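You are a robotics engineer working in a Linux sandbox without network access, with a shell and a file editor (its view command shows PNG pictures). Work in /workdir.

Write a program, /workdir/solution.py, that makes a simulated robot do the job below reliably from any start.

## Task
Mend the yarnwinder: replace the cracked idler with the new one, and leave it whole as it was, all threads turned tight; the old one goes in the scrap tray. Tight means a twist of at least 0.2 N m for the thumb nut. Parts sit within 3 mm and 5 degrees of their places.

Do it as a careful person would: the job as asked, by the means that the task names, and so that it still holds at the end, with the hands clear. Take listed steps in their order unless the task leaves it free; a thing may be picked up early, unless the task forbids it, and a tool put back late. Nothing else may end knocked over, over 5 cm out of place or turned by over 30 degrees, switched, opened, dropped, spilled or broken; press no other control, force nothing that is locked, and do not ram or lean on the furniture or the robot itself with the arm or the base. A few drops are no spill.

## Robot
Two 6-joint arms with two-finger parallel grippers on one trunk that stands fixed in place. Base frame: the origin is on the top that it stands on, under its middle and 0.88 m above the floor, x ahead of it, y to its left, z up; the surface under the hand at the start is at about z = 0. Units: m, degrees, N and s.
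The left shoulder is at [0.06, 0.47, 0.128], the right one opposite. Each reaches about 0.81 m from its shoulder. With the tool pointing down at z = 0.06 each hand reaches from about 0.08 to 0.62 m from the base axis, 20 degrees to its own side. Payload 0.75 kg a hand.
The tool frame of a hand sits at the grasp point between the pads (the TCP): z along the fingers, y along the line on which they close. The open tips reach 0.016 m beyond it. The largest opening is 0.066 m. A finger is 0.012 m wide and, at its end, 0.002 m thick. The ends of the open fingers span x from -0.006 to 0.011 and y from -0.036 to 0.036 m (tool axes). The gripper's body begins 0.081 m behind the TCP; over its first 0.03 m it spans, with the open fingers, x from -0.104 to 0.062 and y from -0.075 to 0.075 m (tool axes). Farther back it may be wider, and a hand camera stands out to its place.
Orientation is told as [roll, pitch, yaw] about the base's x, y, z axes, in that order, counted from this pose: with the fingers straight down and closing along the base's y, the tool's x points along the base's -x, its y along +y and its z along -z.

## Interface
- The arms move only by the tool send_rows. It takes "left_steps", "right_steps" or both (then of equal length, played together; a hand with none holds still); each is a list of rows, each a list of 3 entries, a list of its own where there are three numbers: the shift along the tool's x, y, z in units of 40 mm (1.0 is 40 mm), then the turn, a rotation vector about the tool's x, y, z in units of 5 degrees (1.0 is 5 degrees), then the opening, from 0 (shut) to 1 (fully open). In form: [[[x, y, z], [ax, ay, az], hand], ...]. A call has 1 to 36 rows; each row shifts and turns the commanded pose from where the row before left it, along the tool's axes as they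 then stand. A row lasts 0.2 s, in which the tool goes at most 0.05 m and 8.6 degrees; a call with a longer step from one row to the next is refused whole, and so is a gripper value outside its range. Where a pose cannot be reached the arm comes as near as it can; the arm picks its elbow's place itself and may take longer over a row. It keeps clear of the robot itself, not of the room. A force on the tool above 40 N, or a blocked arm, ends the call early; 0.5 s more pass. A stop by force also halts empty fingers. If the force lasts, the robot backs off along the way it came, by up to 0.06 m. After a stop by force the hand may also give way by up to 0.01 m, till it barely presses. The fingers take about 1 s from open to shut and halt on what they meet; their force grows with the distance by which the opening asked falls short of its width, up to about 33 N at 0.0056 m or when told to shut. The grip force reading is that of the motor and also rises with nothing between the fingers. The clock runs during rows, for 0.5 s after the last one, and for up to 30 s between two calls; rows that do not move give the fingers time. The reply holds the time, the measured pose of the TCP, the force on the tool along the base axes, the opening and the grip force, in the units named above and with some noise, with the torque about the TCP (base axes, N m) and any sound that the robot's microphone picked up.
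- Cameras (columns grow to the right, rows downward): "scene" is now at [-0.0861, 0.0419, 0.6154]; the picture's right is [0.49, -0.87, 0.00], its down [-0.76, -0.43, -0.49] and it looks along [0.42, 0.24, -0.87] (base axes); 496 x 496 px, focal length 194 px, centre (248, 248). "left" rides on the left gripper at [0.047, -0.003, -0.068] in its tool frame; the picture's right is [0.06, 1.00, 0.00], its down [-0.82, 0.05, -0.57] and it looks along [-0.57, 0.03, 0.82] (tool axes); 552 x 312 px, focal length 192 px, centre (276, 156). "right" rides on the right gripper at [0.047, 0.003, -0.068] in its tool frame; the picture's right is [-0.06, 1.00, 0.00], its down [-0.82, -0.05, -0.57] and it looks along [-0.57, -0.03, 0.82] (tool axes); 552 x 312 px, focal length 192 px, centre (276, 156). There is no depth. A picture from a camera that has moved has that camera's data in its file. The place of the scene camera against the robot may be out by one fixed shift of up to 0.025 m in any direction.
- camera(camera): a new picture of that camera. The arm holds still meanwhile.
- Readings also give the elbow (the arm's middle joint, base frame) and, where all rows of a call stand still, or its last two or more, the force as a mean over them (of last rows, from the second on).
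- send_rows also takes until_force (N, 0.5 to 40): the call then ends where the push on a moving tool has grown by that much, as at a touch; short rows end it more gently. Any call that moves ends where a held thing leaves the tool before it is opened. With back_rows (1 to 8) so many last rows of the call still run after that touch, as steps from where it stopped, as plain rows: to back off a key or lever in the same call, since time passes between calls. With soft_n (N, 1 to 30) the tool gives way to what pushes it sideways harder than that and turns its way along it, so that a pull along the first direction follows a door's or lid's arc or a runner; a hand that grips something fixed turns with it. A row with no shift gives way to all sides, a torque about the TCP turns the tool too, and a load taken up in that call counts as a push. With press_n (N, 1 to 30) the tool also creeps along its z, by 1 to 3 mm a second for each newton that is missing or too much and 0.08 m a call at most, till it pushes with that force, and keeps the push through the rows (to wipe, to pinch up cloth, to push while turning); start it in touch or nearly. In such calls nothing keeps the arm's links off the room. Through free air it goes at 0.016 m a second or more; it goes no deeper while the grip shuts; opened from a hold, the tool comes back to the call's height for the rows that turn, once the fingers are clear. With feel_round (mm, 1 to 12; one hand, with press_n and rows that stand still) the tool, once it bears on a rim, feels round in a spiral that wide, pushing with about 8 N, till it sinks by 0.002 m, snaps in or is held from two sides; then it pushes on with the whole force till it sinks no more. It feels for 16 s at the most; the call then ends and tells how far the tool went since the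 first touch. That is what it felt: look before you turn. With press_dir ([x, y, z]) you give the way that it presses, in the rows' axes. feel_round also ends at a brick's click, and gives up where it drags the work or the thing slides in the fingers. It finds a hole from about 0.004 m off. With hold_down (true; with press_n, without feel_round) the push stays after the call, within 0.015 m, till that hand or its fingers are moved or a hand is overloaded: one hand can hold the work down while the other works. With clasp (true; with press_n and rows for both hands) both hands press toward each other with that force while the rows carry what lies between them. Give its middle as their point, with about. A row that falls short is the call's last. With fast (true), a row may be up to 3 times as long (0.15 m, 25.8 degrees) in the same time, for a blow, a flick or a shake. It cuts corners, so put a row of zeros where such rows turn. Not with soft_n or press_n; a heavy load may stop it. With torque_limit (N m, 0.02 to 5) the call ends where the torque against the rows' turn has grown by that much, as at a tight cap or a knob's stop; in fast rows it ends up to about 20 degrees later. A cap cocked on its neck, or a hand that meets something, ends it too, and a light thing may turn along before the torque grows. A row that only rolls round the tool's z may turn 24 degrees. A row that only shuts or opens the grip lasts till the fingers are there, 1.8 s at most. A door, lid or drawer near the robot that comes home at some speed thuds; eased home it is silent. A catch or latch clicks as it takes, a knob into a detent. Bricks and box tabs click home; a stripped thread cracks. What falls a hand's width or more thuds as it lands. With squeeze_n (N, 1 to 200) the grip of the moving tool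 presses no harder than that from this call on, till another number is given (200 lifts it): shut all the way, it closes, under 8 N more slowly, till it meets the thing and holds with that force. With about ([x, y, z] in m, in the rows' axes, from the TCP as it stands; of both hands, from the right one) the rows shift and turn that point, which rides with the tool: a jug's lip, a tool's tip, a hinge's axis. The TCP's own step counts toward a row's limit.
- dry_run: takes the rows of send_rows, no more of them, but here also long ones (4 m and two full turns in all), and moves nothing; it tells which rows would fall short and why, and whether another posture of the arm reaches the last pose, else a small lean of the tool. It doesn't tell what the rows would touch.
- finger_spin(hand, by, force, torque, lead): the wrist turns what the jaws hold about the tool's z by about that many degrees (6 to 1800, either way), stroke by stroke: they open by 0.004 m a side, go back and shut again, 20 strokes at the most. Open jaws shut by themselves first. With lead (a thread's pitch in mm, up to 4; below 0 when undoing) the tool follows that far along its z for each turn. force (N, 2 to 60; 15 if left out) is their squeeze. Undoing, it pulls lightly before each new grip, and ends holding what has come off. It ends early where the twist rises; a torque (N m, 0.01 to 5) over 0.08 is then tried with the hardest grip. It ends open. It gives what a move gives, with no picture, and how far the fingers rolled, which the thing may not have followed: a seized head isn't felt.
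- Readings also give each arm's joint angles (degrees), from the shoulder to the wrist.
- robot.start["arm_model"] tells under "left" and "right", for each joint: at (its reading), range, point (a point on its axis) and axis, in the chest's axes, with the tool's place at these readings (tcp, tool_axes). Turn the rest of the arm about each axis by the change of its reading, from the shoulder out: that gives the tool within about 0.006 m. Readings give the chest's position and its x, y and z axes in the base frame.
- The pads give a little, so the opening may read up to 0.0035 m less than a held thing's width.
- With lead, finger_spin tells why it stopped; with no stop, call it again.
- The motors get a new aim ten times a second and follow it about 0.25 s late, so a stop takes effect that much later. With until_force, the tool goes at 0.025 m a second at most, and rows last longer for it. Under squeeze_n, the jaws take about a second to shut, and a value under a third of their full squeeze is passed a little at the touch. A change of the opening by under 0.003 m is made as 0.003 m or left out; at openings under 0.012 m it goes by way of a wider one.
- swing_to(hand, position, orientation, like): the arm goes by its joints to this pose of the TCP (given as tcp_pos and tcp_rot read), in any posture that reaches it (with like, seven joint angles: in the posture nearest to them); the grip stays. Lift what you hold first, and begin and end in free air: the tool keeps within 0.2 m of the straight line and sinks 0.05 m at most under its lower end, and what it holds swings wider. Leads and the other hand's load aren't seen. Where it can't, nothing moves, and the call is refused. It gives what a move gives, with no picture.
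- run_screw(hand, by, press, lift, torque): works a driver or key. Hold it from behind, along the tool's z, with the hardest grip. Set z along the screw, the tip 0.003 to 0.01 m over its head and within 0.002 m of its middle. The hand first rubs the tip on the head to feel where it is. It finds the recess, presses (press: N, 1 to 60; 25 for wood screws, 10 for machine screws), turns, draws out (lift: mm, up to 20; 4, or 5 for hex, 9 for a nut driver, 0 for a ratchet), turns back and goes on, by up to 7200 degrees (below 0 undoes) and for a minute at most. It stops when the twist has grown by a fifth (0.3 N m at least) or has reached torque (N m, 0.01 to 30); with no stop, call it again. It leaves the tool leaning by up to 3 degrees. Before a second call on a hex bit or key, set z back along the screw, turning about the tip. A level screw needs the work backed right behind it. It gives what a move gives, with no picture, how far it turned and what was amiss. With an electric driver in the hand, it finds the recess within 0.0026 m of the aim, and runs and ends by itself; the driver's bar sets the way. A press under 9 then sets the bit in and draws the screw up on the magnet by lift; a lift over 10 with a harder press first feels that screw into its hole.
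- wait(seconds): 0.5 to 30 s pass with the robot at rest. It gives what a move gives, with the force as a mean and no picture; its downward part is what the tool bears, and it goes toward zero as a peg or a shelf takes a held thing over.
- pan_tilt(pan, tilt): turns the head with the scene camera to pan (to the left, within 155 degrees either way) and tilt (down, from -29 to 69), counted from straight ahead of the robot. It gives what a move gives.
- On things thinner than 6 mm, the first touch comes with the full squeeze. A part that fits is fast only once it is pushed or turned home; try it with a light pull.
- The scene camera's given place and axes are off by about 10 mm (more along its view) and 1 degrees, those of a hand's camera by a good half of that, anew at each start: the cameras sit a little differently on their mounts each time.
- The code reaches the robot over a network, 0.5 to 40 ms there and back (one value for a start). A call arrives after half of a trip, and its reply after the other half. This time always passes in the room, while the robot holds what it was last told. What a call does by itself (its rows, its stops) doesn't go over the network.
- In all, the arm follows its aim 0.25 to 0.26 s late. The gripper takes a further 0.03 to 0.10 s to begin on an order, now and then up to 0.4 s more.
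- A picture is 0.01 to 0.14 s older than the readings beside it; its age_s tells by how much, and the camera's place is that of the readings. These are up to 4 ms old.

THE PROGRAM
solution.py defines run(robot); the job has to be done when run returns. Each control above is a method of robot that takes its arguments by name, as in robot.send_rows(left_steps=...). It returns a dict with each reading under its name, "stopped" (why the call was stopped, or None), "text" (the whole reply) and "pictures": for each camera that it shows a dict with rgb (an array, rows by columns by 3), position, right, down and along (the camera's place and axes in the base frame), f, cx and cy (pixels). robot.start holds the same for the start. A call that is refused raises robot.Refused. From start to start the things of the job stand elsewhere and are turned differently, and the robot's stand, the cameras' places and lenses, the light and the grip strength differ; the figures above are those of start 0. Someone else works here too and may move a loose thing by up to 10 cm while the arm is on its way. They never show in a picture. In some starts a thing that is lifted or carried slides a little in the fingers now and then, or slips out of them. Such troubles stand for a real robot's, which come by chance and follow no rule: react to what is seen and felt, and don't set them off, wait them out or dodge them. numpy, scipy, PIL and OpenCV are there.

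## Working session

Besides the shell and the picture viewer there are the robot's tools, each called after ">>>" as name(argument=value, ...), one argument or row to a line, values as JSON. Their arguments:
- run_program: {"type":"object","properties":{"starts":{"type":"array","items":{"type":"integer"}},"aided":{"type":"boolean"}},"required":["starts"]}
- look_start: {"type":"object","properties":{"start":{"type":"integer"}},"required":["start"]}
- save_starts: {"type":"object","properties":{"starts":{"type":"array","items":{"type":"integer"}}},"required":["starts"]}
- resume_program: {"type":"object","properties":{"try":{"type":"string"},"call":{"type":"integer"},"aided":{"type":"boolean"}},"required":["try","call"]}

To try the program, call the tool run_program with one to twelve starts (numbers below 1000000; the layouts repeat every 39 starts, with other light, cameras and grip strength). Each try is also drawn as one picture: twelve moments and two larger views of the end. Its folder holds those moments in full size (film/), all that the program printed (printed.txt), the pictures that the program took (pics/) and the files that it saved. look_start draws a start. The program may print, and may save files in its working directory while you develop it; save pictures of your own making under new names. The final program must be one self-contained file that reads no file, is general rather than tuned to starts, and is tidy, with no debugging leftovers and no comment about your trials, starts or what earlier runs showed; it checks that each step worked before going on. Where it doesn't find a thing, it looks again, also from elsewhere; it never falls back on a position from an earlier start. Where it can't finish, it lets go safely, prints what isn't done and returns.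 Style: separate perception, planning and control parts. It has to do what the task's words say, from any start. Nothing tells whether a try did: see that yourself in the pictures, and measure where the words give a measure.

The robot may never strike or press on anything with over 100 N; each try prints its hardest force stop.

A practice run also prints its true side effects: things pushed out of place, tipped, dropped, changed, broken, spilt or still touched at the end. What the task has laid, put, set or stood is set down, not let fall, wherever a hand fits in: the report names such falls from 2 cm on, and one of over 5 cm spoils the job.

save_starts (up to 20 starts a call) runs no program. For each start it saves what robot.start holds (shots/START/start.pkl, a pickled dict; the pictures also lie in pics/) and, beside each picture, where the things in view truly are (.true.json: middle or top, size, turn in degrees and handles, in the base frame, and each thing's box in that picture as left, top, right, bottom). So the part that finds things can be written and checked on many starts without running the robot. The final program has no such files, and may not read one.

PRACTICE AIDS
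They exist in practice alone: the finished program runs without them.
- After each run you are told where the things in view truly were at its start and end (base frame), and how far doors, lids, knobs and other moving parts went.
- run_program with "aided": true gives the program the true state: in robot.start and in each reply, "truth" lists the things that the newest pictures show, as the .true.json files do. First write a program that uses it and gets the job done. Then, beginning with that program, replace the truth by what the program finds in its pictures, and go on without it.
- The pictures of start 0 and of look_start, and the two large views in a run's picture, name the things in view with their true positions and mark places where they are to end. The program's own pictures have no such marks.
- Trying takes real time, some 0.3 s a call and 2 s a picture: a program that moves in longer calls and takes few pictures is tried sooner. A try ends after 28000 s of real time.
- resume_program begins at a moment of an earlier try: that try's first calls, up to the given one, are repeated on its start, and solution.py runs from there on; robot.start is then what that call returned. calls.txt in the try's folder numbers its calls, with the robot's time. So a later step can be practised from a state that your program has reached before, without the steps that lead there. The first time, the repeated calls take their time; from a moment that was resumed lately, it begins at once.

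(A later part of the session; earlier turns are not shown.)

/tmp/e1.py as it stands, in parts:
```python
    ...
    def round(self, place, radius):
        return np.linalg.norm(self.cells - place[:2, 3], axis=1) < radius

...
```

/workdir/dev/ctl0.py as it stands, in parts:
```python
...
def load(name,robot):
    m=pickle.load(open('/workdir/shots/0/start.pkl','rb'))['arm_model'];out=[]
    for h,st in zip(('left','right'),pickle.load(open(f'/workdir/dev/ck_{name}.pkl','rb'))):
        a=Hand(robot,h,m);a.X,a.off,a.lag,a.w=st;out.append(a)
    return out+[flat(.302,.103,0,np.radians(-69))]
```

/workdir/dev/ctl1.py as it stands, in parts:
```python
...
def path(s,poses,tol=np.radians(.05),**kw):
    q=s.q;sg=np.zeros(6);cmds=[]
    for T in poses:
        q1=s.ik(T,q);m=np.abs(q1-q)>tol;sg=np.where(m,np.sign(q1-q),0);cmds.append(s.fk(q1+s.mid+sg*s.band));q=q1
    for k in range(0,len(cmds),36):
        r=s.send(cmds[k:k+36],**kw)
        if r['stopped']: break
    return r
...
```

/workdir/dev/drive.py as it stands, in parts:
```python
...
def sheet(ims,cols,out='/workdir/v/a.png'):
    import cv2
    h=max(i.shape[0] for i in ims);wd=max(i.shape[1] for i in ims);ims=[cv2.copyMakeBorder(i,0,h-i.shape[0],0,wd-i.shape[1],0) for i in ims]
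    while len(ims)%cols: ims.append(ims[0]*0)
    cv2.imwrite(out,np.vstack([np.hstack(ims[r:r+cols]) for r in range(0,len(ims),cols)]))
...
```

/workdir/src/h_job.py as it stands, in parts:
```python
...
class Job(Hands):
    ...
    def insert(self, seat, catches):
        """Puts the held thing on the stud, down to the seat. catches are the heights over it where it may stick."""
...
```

>>> run_program(
  starts=[365,366,367,368,369,370,371,372,373,374,375,376],
)

```text
start 365: the program ran to its end; ended at 790 s after 482 calls; force stops 0; side effects: none; picture: runs/046_start365/film.png
truly, at the start (base frame, m): yarnwinder base middle [0.165, 0.1, 0.059], turned -60.0 degrees; new idler middle [0.223, 0.306, 0.008], turned -97.0 degrees; wheel cover middle [0.157, 0.114, 0.051], turned -60.0 degrees; thumb nut middle [0.16, 0.109, 0.062], turned -60.0 degrees; winder crank middle [0.122, 0.177, 0.087], turned -60.0 degrees; winding cone middle [0.183, 0.069, 0.099], turned -60.0 degrees; scrap tray top [0.36, 0.27, 0.004], turned -105.0 degrees; bag sealer plug middle [0.393, -0.57, 0.085], turned -90.0 degrees; stapler arm middle [0.25, 0.499, 0.041], turned to -0.0 degrees (shut 0.0, open 9.0); kitchen scale middle [0.3, -0.37, 0.009], turned -90.0 degrees; stapler middle [0.25, 0.5, 0.016], turned -90.0 degrees; scrap tray middle [0.36, 0.27, 0.014], turned -105.0 degrees; mount board card middle [0.45, 0.52, 0.002], turned -90.0 degrees; paste pot middle [0.51, 0.4, 0.015], turned -90.0 degrees; bag sealer cord middle [0.256, -0.704, 0.007]; weaving frame base middle [0.558, -0.462, 0.053], turned -97.0 degrees
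truly, at the end (base frame, m): yarnwinder base middle [0.165, 0.1, 0.059], turned -60.0 degrees; wheel cover middle [0.158, 0.114, 0.05], turned -60.0 degrees; thumb nut middle [0.16, 0.109, 0.062], turned 129.0 degrees; winder crank middle [0.121, 0.176, 0.087], turned -59.0 degrees; winding cone middle [0.183, 0.069, 0.099], turned -57.0 degrees; cracked idler middle [0.36, 0.267, 0.012], turned -32.0 degrees; scrap tray top [0.361, 0.277, 0.004], turned -104.0 degrees; bag sealer plug middle [0.393, -0.57, 0.085], turned -90.0 degrees; kitchen scale middle [0.3, -0.37, 0.009], turned -90.0 degrees; scrap tray middle [0.361, 0.277, 0.014], turned -104.0 degrees; stapler arm middle [0.25, 0.499, 0.041], turned to -0.0 degrees (shut 0.0, open 9.0); stapler middle [0.25, 0.5, 0.016], turned -90.0 degrees; bag sealer cord middle [0.256, -0.704, 0.007]; weaving frame base middle [0.558, -0.462, 0.053], turned -97.0 degrees; carded fat quarter middle [0.25, -0.14, 0.008], turned 0.0 degrees; yarnwinder leaflet middle [0.53, 0.145, 0.133], turned -90.0 degrees
truly, parts that move: stapler arm turns from 0 (shut) to 9 (open) degrees: -0 at the start, -0 to -0 on the way, -0 at the end
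The nut is tight at a reading of 0.47 N m.
The yarnwinder is mended.

start 366: the program ran to its end; ended at 842 s after 508 calls; force stops 0; side effects: none; picture: runs/046_start366/film.png
truly, at the start (base frame, m): yarnwinder base middle [0.194, 0.077, 0.059], turned -98.0 degrees; new idler middle [0.205, 0.258, 0.008], turned -71.0 degrees; wheel cover middle [0.196, 0.092, 0.051], turned -98.0 degrees; thumb nut middle [0.195, 0.087, 0.062], turned -98.0 degrees; winder crank middle [0.206, 0.164, 0.087], turned -98.0 degrees; winding cone middle [0.189, 0.041, 0.099], turned -98.0 degrees; scrap tray top [0.32, 0.259, 0.004], turned -94.0 degrees; bag sealer plug middle [0.393, -0.62, 0.085], turned -90.0 degrees; kitchen scale middle [0.3, -0.42, 0.009], turned -90.0 degrees; kitchen scale tare button middle [0.214, -0.475, 0.019], slid to -0.0 (shut 0.0, open 0.002); stapler arm middle [0.25, 0.449, 0.041], turned to -0.0 degrees (shut 0.0, open 9.0); stapler middle [0.25, 0.45, 0.016], turned -90.0 degrees; scrap tray middle [0.32, 0.259, 0.014], turned -94.0 degrees; weaving frame base middle [0.552, -0.466, 0.053], turned -84.0 degrees; rolled tape measure middle [0.39, -0.2, 0.009], turned 90.0 degrees; carded fat quarter middle [0.25, -0.19, 0.008], turned 0.0 degrees
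truly, at the end (base frame, m): yarnwinder base middle [0.193, 0.079, 0.059], turned -98.0 degrees; wheel cover middle [0.196, 0.095, 0.05], turned -98.0 degrees; thumb nut middle [0.195, 0.089, 0.062], turned 176.0 degrees; winder crank middle [0.206, 0.167, 0.087], turned -97.0 degrees; winding cone middle [0.188, 0.043, 0.099], turned -96.0 degrees; cracked idler middle [0.32, 0.257, 0.012], turned 1.0 degrees; scrap tray top [0.321, 0.259, 0.004], turned -94.0 degrees; scrap tray middle [0.321, 0.259, 0.014], turned -94.0 degrees; bag sealer plug middle [0.393, -0.62, 0.085], turned -90.0 degrees; stapler arm middle [0.25, 0.449, 0.041], turned to -0.0 degrees (shut 0.0, open 9.0); stapler middle [0.25, 0.45, 0.016], turned -90.0 degrees; kitchen scale middle [0.3, -0.42, 0.009], turned -90.0 degrees; kitchen scale tare button middle [0.214, -0.475, 0.019], slid to -0.0 (shut 0.0, open 0.002); yarnwinder leaflet middle [0.53, 0.095, 0.133], turned -90.0 degrees; weaving frame base middle [0.552, -0.466, 0.053], turned -84.0 degrees; mount board card middle [0.45, 0.47, 0.002], turned -90.0 degrees
truly, parts that move: kitchen scale tare button slides from 0 (shut) to 2 (open) mm: -0 at the start, -0 to -0 on the way, -0 at the end; stapler arm turns from 0 (shut) to 9 (open) degrees: -0 at the start, -0 to -0 on the way, -0 at the end
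The nut is tight at a reading of 0.46 N m.
The yarnwinder is mended.

start 367: the program ran to its end; ended at 802 s after 478 calls; force stops 0; side effects: none; picture: runs/046_start367/film.png
truly, at the start (base frame, m): yarnwinder base middle [0.155, 0.13, 0.059], turned -83.0 degrees; new idler middle [0.212, 0.341, 0.008], turned -88.0 degrees; wheel cover middle [0.153, 0.146, 0.051], turned -83.0 degrees; thumb nut middle [0.154, 0.14, 0.062], turned -83.0 degrees; winder crank middle [0.145, 0.218, 0.087], turned -83.0 degrees; winding cone middle [0.16, 0.094, 0.099], turned -83.0 degrees; scrap tray top [0.355, 0.31, 0.004], turned -65.0 degrees; bag sealer plug middle [0.393, -0.57, 0.085], turned -90.0 degrees; kitchen scale tare button middle [0.214, -0.425, 0.019], slid to -0.0 (shut 0.0, open 0.002); kitchen scale middle [0.3, -0.37, 0.009], turned -90.0 degrees; scrap tray middle [0.355, 0.31, 0.014], turned -65.0 degrees; stapler arm middle [0.25, 0.499, 0.041], turned to -0.0 degrees (shut 0.0, open 9.0); stapler middle [0.25, 0.5, 0.016], turned -90.0 degrees; yarnwinder leaflet middle [0.53, 0.145, 0.133], turned -90.0 degrees; bag sealer cord middle [0.256, -0.704, 0.007]; paste pot middle [0.51, 0.4, 0.015], turned -90.0 degrees
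truly, at the end (base frame, m): yarnwinder base middle [0.155, 0.13, 0.059], turned -83.0 degrees; wheel cover middle [0.154, 0.145, 0.05], turned -83.0 degrees; thumb nut middle [0.154, 0.14, 0.062], turned 145.0 degrees; winder crank middle [0.144, 0.217, 0.087], turned -82.0 degrees; winding cone middle [0.16, 0.094, 0.099], turned -80.0 degrees; cracked idler middle [0.356, 0.308, 0.012], turned 26.0 degrees; scrap tray top [0.356, 0.309, 0.004], turned -65.0 degrees; bag sealer plug middle [0.393, -0.57, 0.085], turned -90.0 degrees; scrap tray middle [0.356, 0.309, 0.014], turned -65.0 degrees; kitchen scale tare button middle [0.214, -0.425, 0.019], slid to -0.0 (shut 0.0, open 0.002); stapler arm middle [0.25, 0.499, 0.041], turned to -0.0 degrees (shut 0.0, open 9.0); kitchen scale middle [0.3, -0.37, 0.009], turned -90.0 degrees; stapler middle [0.25, 0.5, 0.016], turned -90.0 degrees; bag sealer cord middle [0.256, -0.704, 0.007]; weaving frame base middle [0.553, -0.43, 0.053], turned -93.0 degrees; yarnwinder leaflet middle [0.53, 0.145, 0.133], turned -90.0 degrees
truly, parts that move: kitchen scale tare button slides from 0 (shut) to 2 (open) mm: -0 at the start, -0 to -0 on the way, -0 at the end; stapler arm turns from 0 (shut) to 9 (open) degrees: -0 at the start, -0 to -0 on the way, -0 at the end
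Beginning anew, because the nut slipped out of the fingers.
The nut is tight at a reading of 0.47 N m.
The yarnwinder is mended.

start 368: the program ran to its end; ended at 891 s after 520 calls; force stops 1, the hardest at 40 N; side effects: none; picture: runs/046_start368/film.png
truly, at the start (base frame, m): yarnwinder base middle [0.269, 0.11, 0.059], turned -79.0 degrees; new idler middle [0.225, 0.294, 0.008], turned -56.0 degrees; wheel cover middle [0.266, 0.125, 0.051], turned -79.0 degrees; thumb nut middle [0.267, 0.12, 0.062], turned -79.0 degrees; winder crank middle [0.252, 0.197, 0.087], turned -79.0 degrees; winding cone middle [0.277, 0.074, 0.099], turned -79.0 degrees; scrap tray top [0.323, 0.354, 0.004], turned -96.0 degrees; bag sealer plug middle [0.393, -0.57, 0.085], turned -90.0 degrees; kitchen scale tare button middle [0.214, -0.425, 0.019], slid to -0.0 (shut 0.0, open 0.002); kitchen scale middle [0.3, -0.37, 0.009], turned -90.0 degrees; scrap tray middle [0.323, 0.354, 0.014], turned -96.0 degrees; stapler arm middle [0.25, 0.499, 0.041], turned to -0.0 degrees (shut 0.0, open 9.0); stapler middle [0.25, 0.5, 0.016], turned -90.0 degrees; bag sealer cord middle [0.256, -0.704, 0.007]; weaving frame base middle [0.544, -0.409, 0.053], turned -91.0 degrees; yarnwinder leaflet middle [0.53, 0.145, 0.133], turned -90.0 degrees
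truly, at the end (base frame, m): yarnwinder base middle [0.269, 0.11, 0.059], turned -79.0 degrees; wheel cover middle [0.266, 0.126, 0.05], turned -79.0 degrees; thumb nut middle [0.267, 0.12, 0.062], turned -115.0 degrees; winder crank middle [0.252, 0.198, 0.087], turned -78.0 degrees; winding cone middle [0.277, 0.075, 0.099], turned -81.0 degrees; cracked idler middle [0.326, 0.352, 0.012], turned -20.0 degrees; scrap tray top [0.326, 0.353, 0.004], turned -96.0 degrees; scrap tray middle [0.326, 0.353, 0.014], turned -96.0 degrees; bag sealer plug middle [0.393, -0.57, 0.085], turned -90.0 degrees; yarnwinder leaflet middle [0.53, 0.145, 0.133], turned -90.0 degrees; kitchen scale tare button middle [0.214, -0.425, 0.019], slid to -0.0 (shut 0.0, open 0.002); stapler arm middle [0.25, 0.499, 0.041], turned to -0.0 degrees (shut 0.0, open 9.0); stapler middle [0.25, 0.5, 0.016], turned -90.0 degrees; kitchen scale middle [0.3, -0.37, 0.009], turned -90.0 degrees; bag sealer cord middle [0.256, -0.704, 0.007]; weaving frame base middle [0.544, -0.409, 0.053], turned -91.0 degrees
truly, parts that move: kitchen scale tare button slides from 0 (shut) to 2 (open) mm: -0 at the start, -0 to -0 on the way, -0 at the end; stapler arm turns from 0 (shut) to 9 (open) degrees: -0 at the start, -0 to -0 on the way, -0 at the end
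Beginning anew, because the arm was stopped: stopped in row 10 (left hand): the force on the tool passed its limit at 40 N (the readings are from after the stop); the commanded pose is now the measured one.
Beginning anew, because the nut is not where it was.
The nut is tight at a reading of 0.47 N m.
The yarnwinder is mended.

start 369: the program ran to its end; ended at 909 s after 575 calls; force stops 0; side effects: none; picture: runs/046_start369/film.png
truly, at the start (base frame, m): yarnwinder base middle [0.244, 0.041, 0.059], turned -63.0 degrees; new idler middle [0.208, 0.271, 0.008], turned -58.0 degrees; wheel cover middle [0.237, 0.055, 0.051], turned -63.0 degrees; thumb nut middle [0.239, 0.05, 0.062], turned -63.0 degrees; winder crank middle [0.203, 0.119, 0.087], turned -63.0 degrees; winding cone middle [0.26, 0.008, 0.099], turned -63.0 degrees; cracked idler middle [0.239, 0.05, 0.035], turned -63.0 degrees; scrap tray top [0.322, 0.258, 0.004], turned -84.0 degrees; scrap tray middle [0.322, 0.258, 0.014], turned -84.0 degrees; stapler arm middle [0.25, 0.449, 0.041], turned to -0.0 degrees (shut 0.0, open 9.0); bag sealer plug middle [0.393, -0.62, 0.085], turned -90.0 degrees; stapler middle [0.25, 0.45, 0.016], turned -90.0 degrees; kitchen scale tare button middle [0.214, -0.475, 0.019], slid to -0.0 (shut 0.0, open 0.002); kitchen scale middle [0.3, -0.42, 0.009], turned -90.0 degrees; paste pot middle [0.51, 0.35, 0.015], turned -90.0 degrees; yarnwinder leaflet middle [0.53, 0.095, 0.133], turned -90.0 degrees
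truly, at the end (base frame, m): yarnwinder base middle [0.244, 0.04, 0.059], turned -63.0 degrees; wheel cover middle [0.236, 0.055, 0.05], turned -63.0 degrees; thumb nut middle [0.239, 0.05, 0.062], turned 73.0 degrees; winder crank middle [0.203, 0.119, 0.087], turned -63.0 degrees; winding cone middle [0.261, 0.008, 0.099], turned -66.0 degrees; cracked idler middle [0.319, 0.255, 0.012], turned 5.0 degrees; scrap tray top [0.323, 0.256, 0.004], turned -85.0 degrees; scrap tray middle [0.323, 0.256, 0.014], turned -85.0 degrees; bag sealer plug middle [0.393, -0.62, 0.085], turned -90.0 degrees; kitchen scale tare button middle [0.214, -0.475, 0.019], slid to -0.0 (shut 0.0, open 0.002); kitchen scale middle [0.3, -0.42, 0.009], turned -90.0 degrees; stapler arm middle [0.25, 0.449, 0.041], turned to -0.0 degrees (shut 0.0, open 9.0); stapler middle [0.25, 0.45, 0.016], turned -90.0 degrees; yarnwinder leaflet middle [0.53, 0.095, 0.133], turned -90.0 degrees; weaving frame base middle [0.546, -0.475, 0.053], turned -91.0 degrees; carded fat quarter middle [0.25, -0.19, 0.008], turned 0.0 degrees
truly, parts that move: stapler arm turns from 0 (shut) to 9 (open) degrees: -0 at the start, -0 to -0 on the way, -0 at the end; kitchen scale tare button slides from 0 (shut) to 2 (open) mm: -0 at the start, -0 to -0 on the way, -0 at the end
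Beginning anew, because the cover slipped out of the fingers.
The nut is tight at a reading of 0.49 N m.
The yarnwinder is mended.

start 370: the program ran to its end; ended at 800 s after 477 calls; force stops 0; side effects: none; picture: runs/046_start370/film.png
truly, at the start (base frame, m): yarnwinder base middle [0.211, 0.079, 0.059], turned -69.0 degrees; new idler middle [0.211, 0.285, 0.008], turned -68.0 degrees; wheel cover middle [0.205, 0.094, 0.051], turned -69.0 degrees; thumb nut middle [0.207, 0.089, 0.062], turned -69.0 degrees; winder crank middle [0.179, 0.162, 0.087], turned -69.0 degrees; winding cone middle [0.224, 0.046, 0.099], turned -69.0 degrees; scrap tray top [0.369, 0.307, 0.004], turned -84.0 degrees; bag sealer plug middle [0.393, -0.57, 0.085], turned -90.0 degrees; paste pot middle [0.51, 0.4, 0.015], turned -90.0 degrees; stapler arm middle [0.25, 0.499, 0.041], turned to -0.0 degrees (shut 0.0, open 9.0); mount board card middle [0.45, 0.52, 0.002], turned -90.0 degrees; scrap tray middle [0.369, 0.307, 0.014], turned -84.0 degrees; stapler middle [0.25, 0.5, 0.016], turned -90.0 degrees; kitchen scale tare button middle [0.214, -0.425, 0.019], slid to -0.0 (shut 0.0, open 0.002); kitchen scale middle [0.3, -0.37, 0.009], turned -90.0 degrees; pattern weight middle [0.62, 0.47, 0.023], turned 90.0 degrees
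truly, at the end (base frame, m): yarnwinder base middle [0.211, 0.08, 0.059], turned -69.0 degrees; wheel cover middle [0.205, 0.095, 0.05], turned -69.0 degrees; thumb nut middle [0.207, 0.089, 0.062], turned 155.0 degrees; winder crank middle [0.179, 0.163, 0.087], turned -71.0 degrees; winding cone middle [0.224, 0.046, 0.099], turned -67.0 degrees; cracked idler middle [0.372, 0.308, 0.012], turned -8.0 degrees; scrap tray top [0.372, 0.306, 0.004], turned -84.0 degrees; bag sealer plug middle [0.393, -0.57, 0.085], turned -90.0 degrees; scrap tray middle [0.372, 0.306, 0.014], turned -84.0 degrees; kitchen scale tare button middle [0.214, -0.425, 0.019], slid to -0.0 (shut 0.0, open 0.002); kitchen scale middle [0.3, -0.37, 0.009], turned -90.0 degrees; stapler arm middle [0.25, 0.499, 0.041], turned to -0.0 degrees (shut 0.0, open 9.0); stapler middle [0.25, 0.5, 0.016], turned -90.0 degrees; yarnwinder leaflet middle [0.53, 0.145, 0.133], turned -90.0 degrees; bag sealer cord middle [0.256, -0.704, 0.007]; carded fat quarter middle [0.25, -0.14, 0.008], turned 0.0 degrees
truly, parts that move: stapler arm turns from 0 (shut) to 9 (open) degrees: -0 at the start, -0 to -0 on the way, -0 at the end; kitchen scale tare button slides from 0 (shut) to 2 (open) mm: -0 at the start, -0 to -0 on the way, -0 at the end
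The nut is tight at a reading of 0.45 N m.
The yarnwinder is mended.

start 371: the program ran to its end; ended at 1008 s after 622 calls; force stops 0; side effects: none; picture: runs/046_start371/film.png
truly, at the start (base frame, m): yarnwinder base middle [0.314, 0.104, 0.059], turned -104.0 degrees; drive wheel middle [0.33, 0.167, 0.043], turned -104.0 degrees; new idler middle [0.212, 0.335, 0.008], turned -79.0 degrees; wheel cover middle [0.318, 0.119, 0.051], turned -104.0 degrees; thumb nut middle [0.316, 0.114, 0.062], turned -104.0 degrees; winder crank middle [0.335, 0.189, 0.087], turned -104.0 degrees; winding cone middle [0.305, 0.069, 0.099], turned -104.0 degrees; cracked idler middle [0.316, 0.114, 0.035], turned -104.0 degrees; scrap tray top [0.349, 0.303, 0.004], turned -81.0 degrees; stapler arm middle [0.25, 0.499, 0.041], turned to -0.0 degrees (shut 0.0, open 9.0); bag sealer plug middle [0.393, -0.57, 0.085], turned -90.0 degrees; stapler middle [0.25, 0.5, 0.016], turned -90.0 degrees; scrap tray middle [0.349, 0.303, 0.014], turned -81.0 degrees; paste pot middle [0.51, 0.4, 0.015], turned -90.0 degrees; mount board card middle [0.45, 0.52, 0.002], turned -90.0 degrees; kitchen scale tare button middle [0.214, -0.425, 0.019], slid to -0.0 (shut 0.0, open 0.002)
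truly, at the end (base frame, m): yarnwinder base middle [0.314, 0.103, 0.059], turned -104.0 degrees; wheel cover middle [0.318, 0.12, 0.05], turned -104.0 degrees; thumb nut middle [0.316, 0.114, 0.062], turned 94.0 degrees; winder crank middle [0.335, 0.19, 0.087], turned -103.0 degrees; winding cone middle [0.305, 0.068, 0.099], turned -117.0 degrees; cracked idler middle [0.351, 0.302, 0.012], turned 9.0 degrees; scrap tray top [0.351, 0.302, 0.004], turned -82.0 degrees; scrap tray middle [0.351, 0.302, 0.014], turned -82.0 degrees; yarnwinder leaflet middle [0.53, 0.145, 0.133], turned -90.0 degrees; bag sealer plug middle [0.393, -0.57, 0.085], turned -90.0 degrees; paste pot middle [0.51, 0.4, 0.015], turned -90.0 degrees; kitchen scale tare button middle [0.214, -0.425, 0.019], slid to -0.0 (shut 0.0, open 0.002); kitchen scale middle [0.3, -0.37, 0.009], turned -90.0 degrees; stapler arm middle [0.25, 0.499, 0.041], turned to -0.0 degrees (shut 0.0, open 9.0); stapler middle [0.25, 0.5, 0.016], turned -90.0 degrees; mount board card middle [0.45, 0.52, 0.002], turned -90.0 degrees
truly, parts that move: stapler arm turns from 0 (shut) to 9 (open) degrees: -0 at the start, -0 to -0 on the way, -0 at the end; kitchen scale tare button slides from 0 (shut) to 2 (open) mm: -0 at the start, -0 to -0 on the way, -0 at the end
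Beginning anew, because the cover does not go on.
The nut is tight at a reading of 0.53 N m.
The yarnwinder is mended.

start 372: the program ran to its end; ended at 855 s after 491 calls; force stops 0; side effects: none; picture: runs/046_start372/film.png
truly, at the start (base frame, m): yarnwinder base middle [0.241, 0.125, 0.059], turned -61.0 degrees; drive wheel middle [0.21, 0.182, 0.043], turned -61.0 degrees; new idler middle [0.22, 0.377, 0.008], turned -78.0 degrees; wheel cover middle [0.233, 0.139, 0.051], turned -61.0 degrees; thumb nut middle [0.236, 0.134, 0.062], turned -61.0 degrees; winder crank middle [0.199, 0.203, 0.087], turned -61.0 degrees; winding cone middle [0.258, 0.093, 0.099], turned -61.0 degrees; cracked idler middle [0.236, 0.134, 0.035], turned -61.0 degrees; scrap tray top [0.337, 0.341, 0.004], turned -102.0 degrees; bag sealer plug middle [0.393, -0.52, 0.085], turned -90.0 degrees; scrap tray middle [0.337, 0.341, 0.014], turned -102.0 degrees; stapler arm middle [0.25, 0.549, 0.041], turned to -0.0 degrees (shut 0.0, open 9.0); kitchen scale tare button middle [0.214, -0.375, 0.019], slid to -0.0 (shut 0.0, open 0.002); stapler middle [0.25, 0.55, 0.016], turned -90.0 degrees; kitchen scale middle [0.3, -0.32, 0.009], turned -90.0 degrees; paste pot middle [0.51, 0.45, 0.015], turned -90.0 degrees
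truly, at the end (base frame, m): yarnwinder base middle [0.241, 0.125, 0.059], turned -61.0 degrees; drive wheel middle [0.21, 0.182, 0.043], turned -61.0 degrees; new idler middle [0.236, 0.134, 0.035], turned -107.0 degrees; wheel cover middle [0.234, 0.139, 0.05], turned -61.0 degrees; thumb nut middle [0.236, 0.134, 0.062], turned -173.0 degrees; winder crank middle [0.198, 0.202, 0.087], turned -61.0 degrees; winding cone middle [0.259, 0.093, 0.099], turned -61.0 degrees; cracked idler middle [0.338, 0.341, 0.012], turned -12.0 degrees; scrap tray top [0.338, 0.34, 0.004], turned -102.0 degrees; bag sealer plug middle [0.393, -0.52, 0.085], turned -90.0 degrees; scrap tray middle [0.338, 0.34, 0.014], turned -102.0 degrees; kitchen scale tare button middle [0.214, -0.375, 0.019], slid to -0.0 (shut 0.0, open 0.002); kitchen scale middle [0.3, -0.32, 0.009], turned -90.0 degrees; yarnwinder leaflet middle [0.53, 0.195, 0.133], turned -90.0 degrees; bag sealer cord middle [0.256, -0.654, 0.007]; stapler arm middle [0.25, 0.549, 0.041], turned to -0.0 degrees (shut 0.0, open 9.0)
truly, parts that move: stapler arm turns from 0 (shut) to 9 (open) degrees: -0 at the start, -0 to -0 on the way, -0 at the end; kitchen scale tare button slides from 0 (shut) to 2 (open) mm: -0 at the start, -0 to -0 on the way, -0 at the end
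Beginning anew, because the new idler is not where it was.
The nut is tight at a reading of 0.50 N m.
The yarnwinder is mended.

start 373: the program ran to its end; ended at 805 s after 507 calls; force stops 0; side effects: none; picture: runs/046_start373/film.png
truly, at the start (base frame, m): yarnwinder base middle [0.219, 0.01, 0.059], turned -56.0 degrees; new idler middle [0.226, 0.284, 0.008], turned -104.0 degrees; wheel cover middle [0.21, 0.023, 0.051], turned -56.0 degrees; thumb nut middle [0.213, 0.018, 0.062], turned -56.0 degrees; winder crank middle [0.17, 0.083, 0.087], turned -56.0 degrees; winding cone middle [0.24, -0.02, 0.099], turned -56.0 degrees; scrap tray top [0.333, 0.278, 0.004], turned -79.0 degrees; carded fat quarter middle [0.25, -0.19, 0.008], turned 0.0 degrees; rolled tape measure middle [0.39, -0.2, 0.009], turned 90.0 degrees; yarnwinder leaflet middle [0.53, 0.095, 0.133], turned -90.0 degrees; scrap tray middle [0.333, 0.278, 0.014], turned -79.0 degrees; stapler arm middle [0.25, 0.449, 0.041], turned to -0.0 degrees (shut 0.0, open 9.0); stapler middle [0.25, 0.45, 0.016], turned -90.0 degrees; paste pot middle [0.51, 0.35, 0.015], turned -90.0 degrees; button blank middle [0.566, -0.153, 0.009], turned 90.0 degrees; mount board card middle [0.45, 0.47, 0.002], turned -90.0 degrees
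truly, at the end (base frame, m): yarnwinder base middle [0.219, 0.01, 0.059], turned -56.0 degrees; wheel cover middle [0.21, 0.023, 0.05], turned -56.0 degrees; thumb nut middle [0.213, 0.018, 0.062], turned 70.0 degrees; winder crank middle [0.169, 0.083, 0.087], turned -56.0 degrees; winding cone middle [0.239, -0.02, 0.099], turned -54.0 degrees; cracked idler middle [0.334, 0.276, 0.012], turned 5.0 degrees; scrap tray top [0.335, 0.277, 0.004], turned -79.0 degrees; kitchen scale middle [0.3, -0.42, 0.009], turned -90.0 degrees; bag sealer plug middle [0.393, -0.62, 0.085], turned -90.0 degrees; kitchen scale tare button middle [0.214, -0.475, 0.019], slid to -0.0 (shut 0.0, open 0.002); scrap tray middle [0.335, 0.277, 0.014], turned -79.0 degrees; carded fat quarter middle [0.25, -0.19, 0.008], turned 0.0 degrees; yarnwinder leaflet middle [0.53, 0.095, 0.133], turned -90.0 degrees; stapler arm middle [0.25, 0.449, 0.041], turned to -0.0 degrees (shut 0.0, open 9.0); rolled tape measure middle [0.39, -0.2, 0.009], turned 90.0 degrees; stapler middle [0.25, 0.45, 0.016], turned -90.0 degrees
truly, parts that move: stapler arm turns from 0 (shut) to 9 (open) degrees: -0 at the start, -0 to -0 on the way, -0 at the end; kitchen scale tare button slides from 0 (shut) to 2 (open) mm: -0 at the start, -0 to -0 on the way, -0 at the end
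The nut is tight at a reading of 0.50 N m.
The yarnwinder is mended.

start 374: the program ran to its end; ended at 437 s after 234 calls; force stops 6, the hardest at 48 N; side effects: none; picture: runs/046_start374/film.png
truly, at the start (base frame, m): yarnwinder base middle [0.165, 0.068, 0.059], turned -80.0 degrees; new idler middle [0.23, 0.27, 0.008], turned -74.0 degrees; wheel cover middle [0.162, 0.084, 0.051], turned -80.0 degrees; thumb nut middle [0.163, 0.078, 0.062], turned -80.0 degrees; winder crank middle [0.15, 0.155, 0.087], turned -80.0 degrees; winding cone middle [0.172, 0.033, 0.099], turned -80.0 degrees; scrap tray top [0.354, 0.28, 0.004], turned 9.0 degrees; bag sealer plug middle [0.393, -0.62, 0.085], turned -90.0 degrees; kitchen scale middle [0.3, -0.42, 0.009], turned -90.0 degrees; kitchen scale tare button middle [0.214, -0.475, 0.019], slid to -0.0 (shut 0.0, open 0.002); stapler arm middle [0.25, 0.449, 0.041], turned to -0.0 degrees (shut 0.0, open 9.0); scrap tray middle [0.354, 0.28, 0.014], turned 9.0 degrees; stapler middle [0.25, 0.45, 0.016], turned -90.0 degrees; paste pot middle [0.51, 0.35, 0.015], turned -90.0 degrees; weaving frame base middle [0.559, -0.498, 0.053], turned -98.0 degrees; mount board card middle [0.45, 0.47, 0.002], turned -90.0 degrees
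truly, at the end (base frame, m): yarnwinder base middle [0.165, 0.068, 0.059], turned -80.0 degrees; new idler middle [0.23, 0.27, 0.008], turned -74.0 degrees; wheel cover middle [0.35, 0.282, 0.049], turned -139.0 degrees; thumb nut middle [0.299, 0.084, 0.007], turned -172.0 degrees; winder crank middle [0.408, 0.323, 0.088], turned -154.0 degrees; winding cone middle [0.31, 0.248, 0.1], turned -149.0 degrees; cracked idler middle [0.358, 0.144, 0.008], turned -93.0 degrees; scrap tray top [0.36, 0.276, 0.004], turned 12.0 degrees; scrap tray middle [0.36, 0.276, 0.014], turned 12.0 degrees; stapler arm middle [0.25, 0.449, 0.041], turned to -0.0 degrees (shut 0.0, open 9.0); stapler middle [0.25, 0.45, 0.016], turned -90.0 degrees; bag sealer plug middle [0.393, -0.62, 0.085], turned -90.0 degrees; kitchen scale middle [0.3, -0.42, 0.009], turned -90.0 degrees; kitchen scale tare button middle [0.214, -0.475, 0.019], slid to -0.0 (shut 0.0, open 0.002); paste pot middle [0.51, 0.35, 0.015], turned -90.0 degrees; yarnwinder leaflet middle [0.53, 0.095, 0.133], turned -90.0 degrees
truly, parts that move: kitchen scale tare button slides from 0 (shut) to 2 (open) mm: -0 at the start, -0 to -0 on the way, -0 at the end; stapler arm turns from 0 (shut) to 9 (open) degrees: -0 at the start, -0 to -0 on the way, -0 at the end
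Beginning anew, because the arm was stopped: stopped in row 11 (left hand): the force on the tool passed its limit at 48 N (the readings are from after the stop); the commanded pose is now the measured one.
Beginning anew, because the arm was stopped: stopped in row 11 (left hand): the force on the tool passed its limit at 40 N (the readings are from after the stop); the commanded pose is now the measured one.
Beginning anew, because the arm was stopped: stopped in row 11 (left hand): the force on the tool passed its limit at 40 N (the readings are from after the stop); the commanded pose is now the measured one.
Beginning anew, because the arm was stopped: stopped in row 11 (left hand): the force on the tool passed its limit at 40 N (the readings are from after the stop); the commanded pose is now the measured one.
Beginning anew, because the arm was stopped: stopped in row 11 (left hand): the force on the tool passed its limit at 40 N (the readings are from after the stop); the commanded pose is now the measured one.
Beginning anew, because the arm was stopped: stopped in row 11 (left hand): the force on the tool passed its limit at 40 N (the readings are from after the stop); the commanded pose is now the measured one.
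Stopped, because it went wrong again and again. Not done: fit new idler, refit works, set crank, refit nut, scrap old idler, set crank

start 375: the program ran to its end; ended at 919 s after 505 calls; force stops 0; side effects: none; picture: runs/046_start375/film.png
truly, at the start (base frame, m): yarnwinder base middle [0.243, 0.101, 0.059], turned -115.0 degrees; new idler middle [0.213, 0.318, 0.008], turned -110.0 degrees; wheel cover middle [0.25, 0.116, 0.051], turned -115.0 degrees; thumb nut middle [0.248, 0.111, 0.062], turned -115.0 degrees; winder crank middle [0.281, 0.182, 0.087], turned -115.0 degrees; winding cone middle [0.228, 0.069, 0.099], turned -115.0 degrees; cracked idler middle [0.248, 0.111, 0.035], turned -115.0 degrees; scrap tray top [0.32, 0.318, 0.004], turned -89.0 degrees; bag sealer plug middle [0.393, -0.57, 0.085], turned -90.0 degrees; kitchen scale tare button middle [0.214, -0.425, 0.019], slid to -0.0 (shut 0.0, open 0.002); kitchen scale middle [0.3, -0.37, 0.009], turned -90.0 degrees; scrap tray middle [0.32, 0.318, 0.014], turned -89.0 degrees; stapler arm middle [0.25, 0.499, 0.041], turned to -0.0 degrees (shut 0.0, open 9.0); stapler middle [0.25, 0.5, 0.016], turned -90.0 degrees; bag sealer cord middle [0.256, -0.704, 0.007]; weaving frame base middle [0.561, -0.453, 0.053], turned -89.0 degrees
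truly, at the end (base frame, m): yarnwinder base middle [0.243, 0.103, 0.059], turned -115.0 degrees; wheel cover middle [0.249, 0.117, 0.05], turned -115.0 degrees; thumb nut middle [0.247, 0.112, 0.062], turned -143.0 degrees; winder crank middle [0.28, 0.182, 0.087], turned -115.0 degrees; winding cone middle [0.227, 0.07, 0.099], turned -113.0 degrees; cracked idler middle [0.319, 0.316, 0.012], turned -4.0 degrees; scrap tray top [0.322, 0.317, 0.004], turned -89.0 degrees; scrap tray middle [0.322, 0.317, 0.014], turned -89.0 degrees; bag sealer plug middle [0.393, -0.57, 0.085], turned -90.0 degrees; yarnwinder leaflet middle [0.53, 0.145, 0.133], turned -90.0 degrees; kitchen scale tare button middle [0.214, -0.425, 0.019], slid to -0.0 (shut 0.0, open 0.002); kitchen scale middle [0.3, -0.37, 0.009], turned -90.0 degrees; stapler arm middle [0.25, 0.499, 0.041], turned to -0.0 degrees (shut 0.0, open 9.0); stapler middle [0.25, 0.5, 0.016], turned -90.0 degrees; bag sealer cord middle [0.256, -0.704, 0.007]; mount board card middle [0.45, 0.52, 0.002], turned -90.0 degrees
truly, parts that move: kitchen scale tare button slides from 0 (shut) to 2 (open) mm: -0 at the start, -0 to -0 on the way, -0 at the end; stapler arm turns from 0 (shut) to 9 (open) degrees: -0 at the start, -0 to -0 on the way, -0 at the end
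Beginning anew, because the nut slipped out of the fingers.
Beginning anew, because the new idler is not where it was.
The nut is tight at a reading of 0.46 N m.
The yarnwinder is mended.

start 376: the program ran to its end; ended at 844 s after 486 calls; force stops 0; side effects: none; picture: runs/046_start376/film.png
truly, at the start (base frame, m): yarnwinder base middle [0.153, 0.12, 0.059], turned -94.0 degrees; new idler middle [0.237, 0.367, 0.008], turned -92.0 degrees; wheel cover middle [0.154, 0.136, 0.051], turned -94.0 degrees; thumb nut middle [0.154, 0.131, 0.062], turned -94.0 degrees; winder crank middle [0.159, 0.208, 0.087], turned -94.0 degrees; winding cone middle [0.151, 0.084, 0.099], turned -94.0 degrees; scrap tray top [0.344, 0.354, 0.004], turned 168.0 degrees; bag sealer plug middle [0.393, -0.52, 0.085], turned -90.0 degrees; kitchen scale tare button middle [0.214, -0.375, 0.019], slid to -0.0 (shut 0.0, open 0.002); stapler arm middle [0.25, 0.549, 0.041], turned to -0.0 degrees (shut 0.0, open 9.0); kitchen scale middle [0.3, -0.32, 0.009], turned -90.0 degrees; scrap tray middle [0.344, 0.354, 0.014], turned 168.0 degrees; stapler middle [0.25, 0.55, 0.016], turned -90.0 degrees; bag sealer cord middle [0.256, -0.654, 0.007]; paste pot middle [0.51, 0.45, 0.015], turned -90.0 degrees; mount board card middle [0.45, 0.57, 0.002], turned -90.0 degrees
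truly, at the end (base frame, m): yarnwinder base middle [0.153, 0.12, 0.059], turned -94.0 degrees; wheel cover middle [0.155, 0.136, 0.05], turned -94.0 degrees; thumb nut middle [0.154, 0.131, 0.062], turned 170.0 degrees; winder crank middle [0.16, 0.208, 0.087], turned -95.0 degrees; winding cone middle [0.15, 0.084, 0.099], turned -93.0 degrees; cracked idler middle [0.345, 0.353, 0.012], turned -117.0 degrees; bag sealer plug middle [0.393, -0.52, 0.085], turned -90.0 degrees; scrap tray middle [0.344, 0.354, 0.014], turned 168.0 degrees; kitchen scale tare button middle [0.214, -0.375, 0.019], slid to -0.0 (shut 0.0, open 0.002); kitchen scale middle [0.3, -0.32, 0.009], turned -90.0 degrees; stapler arm middle [0.25, 0.549, 0.041], turned to -0.0 degrees (shut 0.0, open 9.0); stapler middle [0.25, 0.55, 0.016], turned -90.0 degrees; bag sealer cord middle [0.256, -0.654, 0.007]; yarnwinder leaflet middle [0.53, 0.195, 0.133], turned -90.0 degrees; carded fat quarter middle [0.25, -0.09, 0.008], turned 0.0 degrees; weaving frame base middle [0.558, -0.378, 0.053], turned -86.0 degrees
truly, parts that move: kitchen scale tare button slides from 0 (shut) to 2 (open) mm: -0 at the start, -0 to -0 on the way, -0 at the end; stapler arm turns from 0 (shut) to 9 (open) degrees: -0 at the start, -0 to -0 on the way, -0 at the end
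The nut is tight at a reading of 0.46 N m.
The yarnwinder is mended.
```

```bash
cd /workdir; ls runs/046_start374 runs/046_start374/film; ls runs/046_start374/pics | tail -30 | tr '\n' ' '; sed -n '195,236p' runs/046_start374/calls.txt | cut -c1-220
```

```text
runs/046_start374:
calls.txt
film
film.png
pics
printed.txt
solution.py

runs/046_start374/film:
00_0s.png
01_37s.png
02_55s.png
03_78s.png
04_102s.png
05_128s.png
06_154s.png
07_193s.png
08_243s.png
09_302s.png
10_354s.png
11_437s.png
193_left.json 193_left.png 195_left.json 195_left.png 205_left.json 205_left.png 209_left.json 209_left.png 213_left.json 213_left.png 217_left.json 217_left.png 226_left.json 226_left.png 229_left.json 229_left.png 236_left.json 236_left.png 239_left.json 239_left.png 245_left.json 245_left.png 252_left.json 252_left.png 258_left.json 258_left.png 265_left.json 265_left.png 271_left.json 271_left.png 195 375.3 s send_rows
196 376.8 s send_rows
197 378.1 s send_rows
198 378.1 s camera
199 381.0 s send_rows
200 384.4 s send_rows
201 384.4 s camera
202 385.8 s send_rows
203 388.5 s send_rows
204 389.8 s send_rows
205 391.5 s send_rows
206 392.4 s send_rows
207 392.4 s camera
208 393.8 s send_rows
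209 396.9 s send_rows
210 398.2 s send_rows
211 400.1 s send_rows
212 401.1 s send_rows
213 401.1 s camera
214 402.6 s send_rows
215 405.7 s send_rows
216 407.0 s send_rows
217 408.9 s send_rows
218 409.9 s send_rows
219 409.9 s camera
220 411.4 s send_rows
221 414.5 s send_rows
222 415.8 s send_rows
223 417.8 s send_rows
224 418.7 s send_rows
225 418.7 s camera
226 420.2 s send_rows
227 423.3 s send_rows
228 424.6 s send_rows
229 426.5 s send_rows
230 427.5 s send_rows
231 427.5 s camera
232 429.0 s send_rows
233 432.0 s send_rows
234 436.6 s send_rows
```

View /workdir/runs/046_start374/film.png

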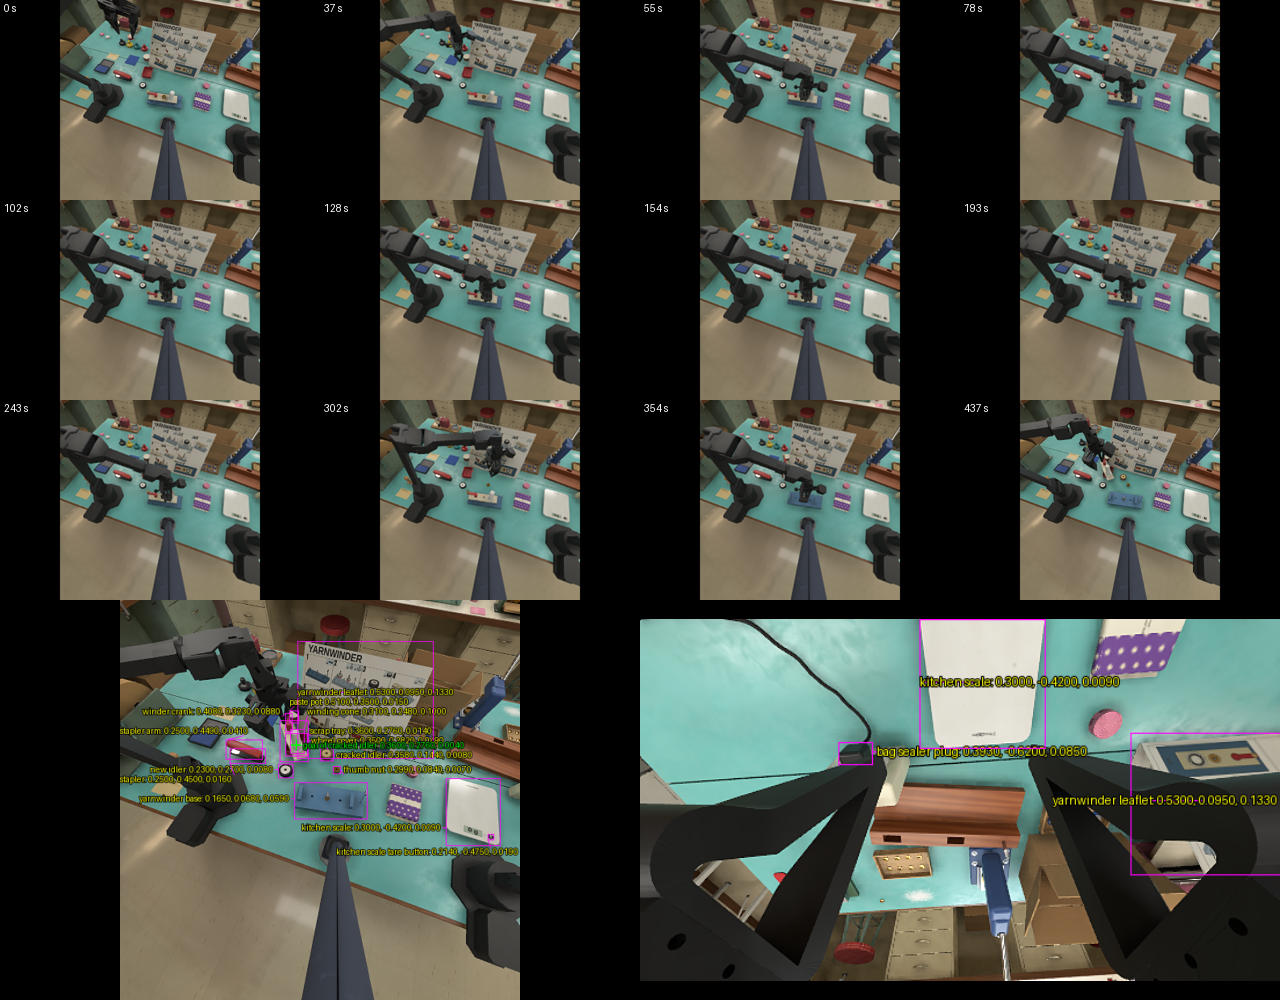

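```bash
cd /workdir; cat > t23.py <<'EOF'
import sys,glob,json,cv2,numpy as np; sys.path.insert(0,'dev')
from drive import sheet
np.set_printoptions(precision=1,suppress=True)
# t23 RUN names... : saved pictures of a run without a log
ims=[]
for n in sys.argv[2:]:
    f=f'runs/{sys.argv[1]}/pics/{n}_left';im=np.ascontiguousarray(cv2.imread(f+'.png')[::-1,::-1]);d=json.load(open(f+'.json'))
    a=np.array(d['along']);print(n,np.array(d['position'])*1000,'yaw',round(np.degrees(np.arctan2(a[1],a[0]))))
    cv2.putText(im,n,(5,20),0,.6,(0,255,255),2);ims.append(im)
sheet(ims,2 if len(ims)<7 else 3)
EOF
python3 t23.py 046_start374 229 236 239 245 252 271; cat runs/046_start374/pics/271_left.json
```

```text
229 [350.1 192.9 108.8] yaw -88
236 [352.2 193.  111.4] yaw -88
239 [220.  317.6 236.8] yaw -93
245 [222.5 315.6 239.5] yaw -92
252 [222.4 315.8 236.4] yaw -92
271 [221.5 316.2 237.6] yaw -92
{"position": [0.2215, 0.3162, 0.2376], "right": [0.9978, 0.0273, -0.0612], "down": [0.0611, -0.7461, 0.6631], "along": [-0.0275, -0.6653, -0.7461], "f": 192.2, "cx": 276.0, "cy": 156.0, "age_s": 0.039}
```

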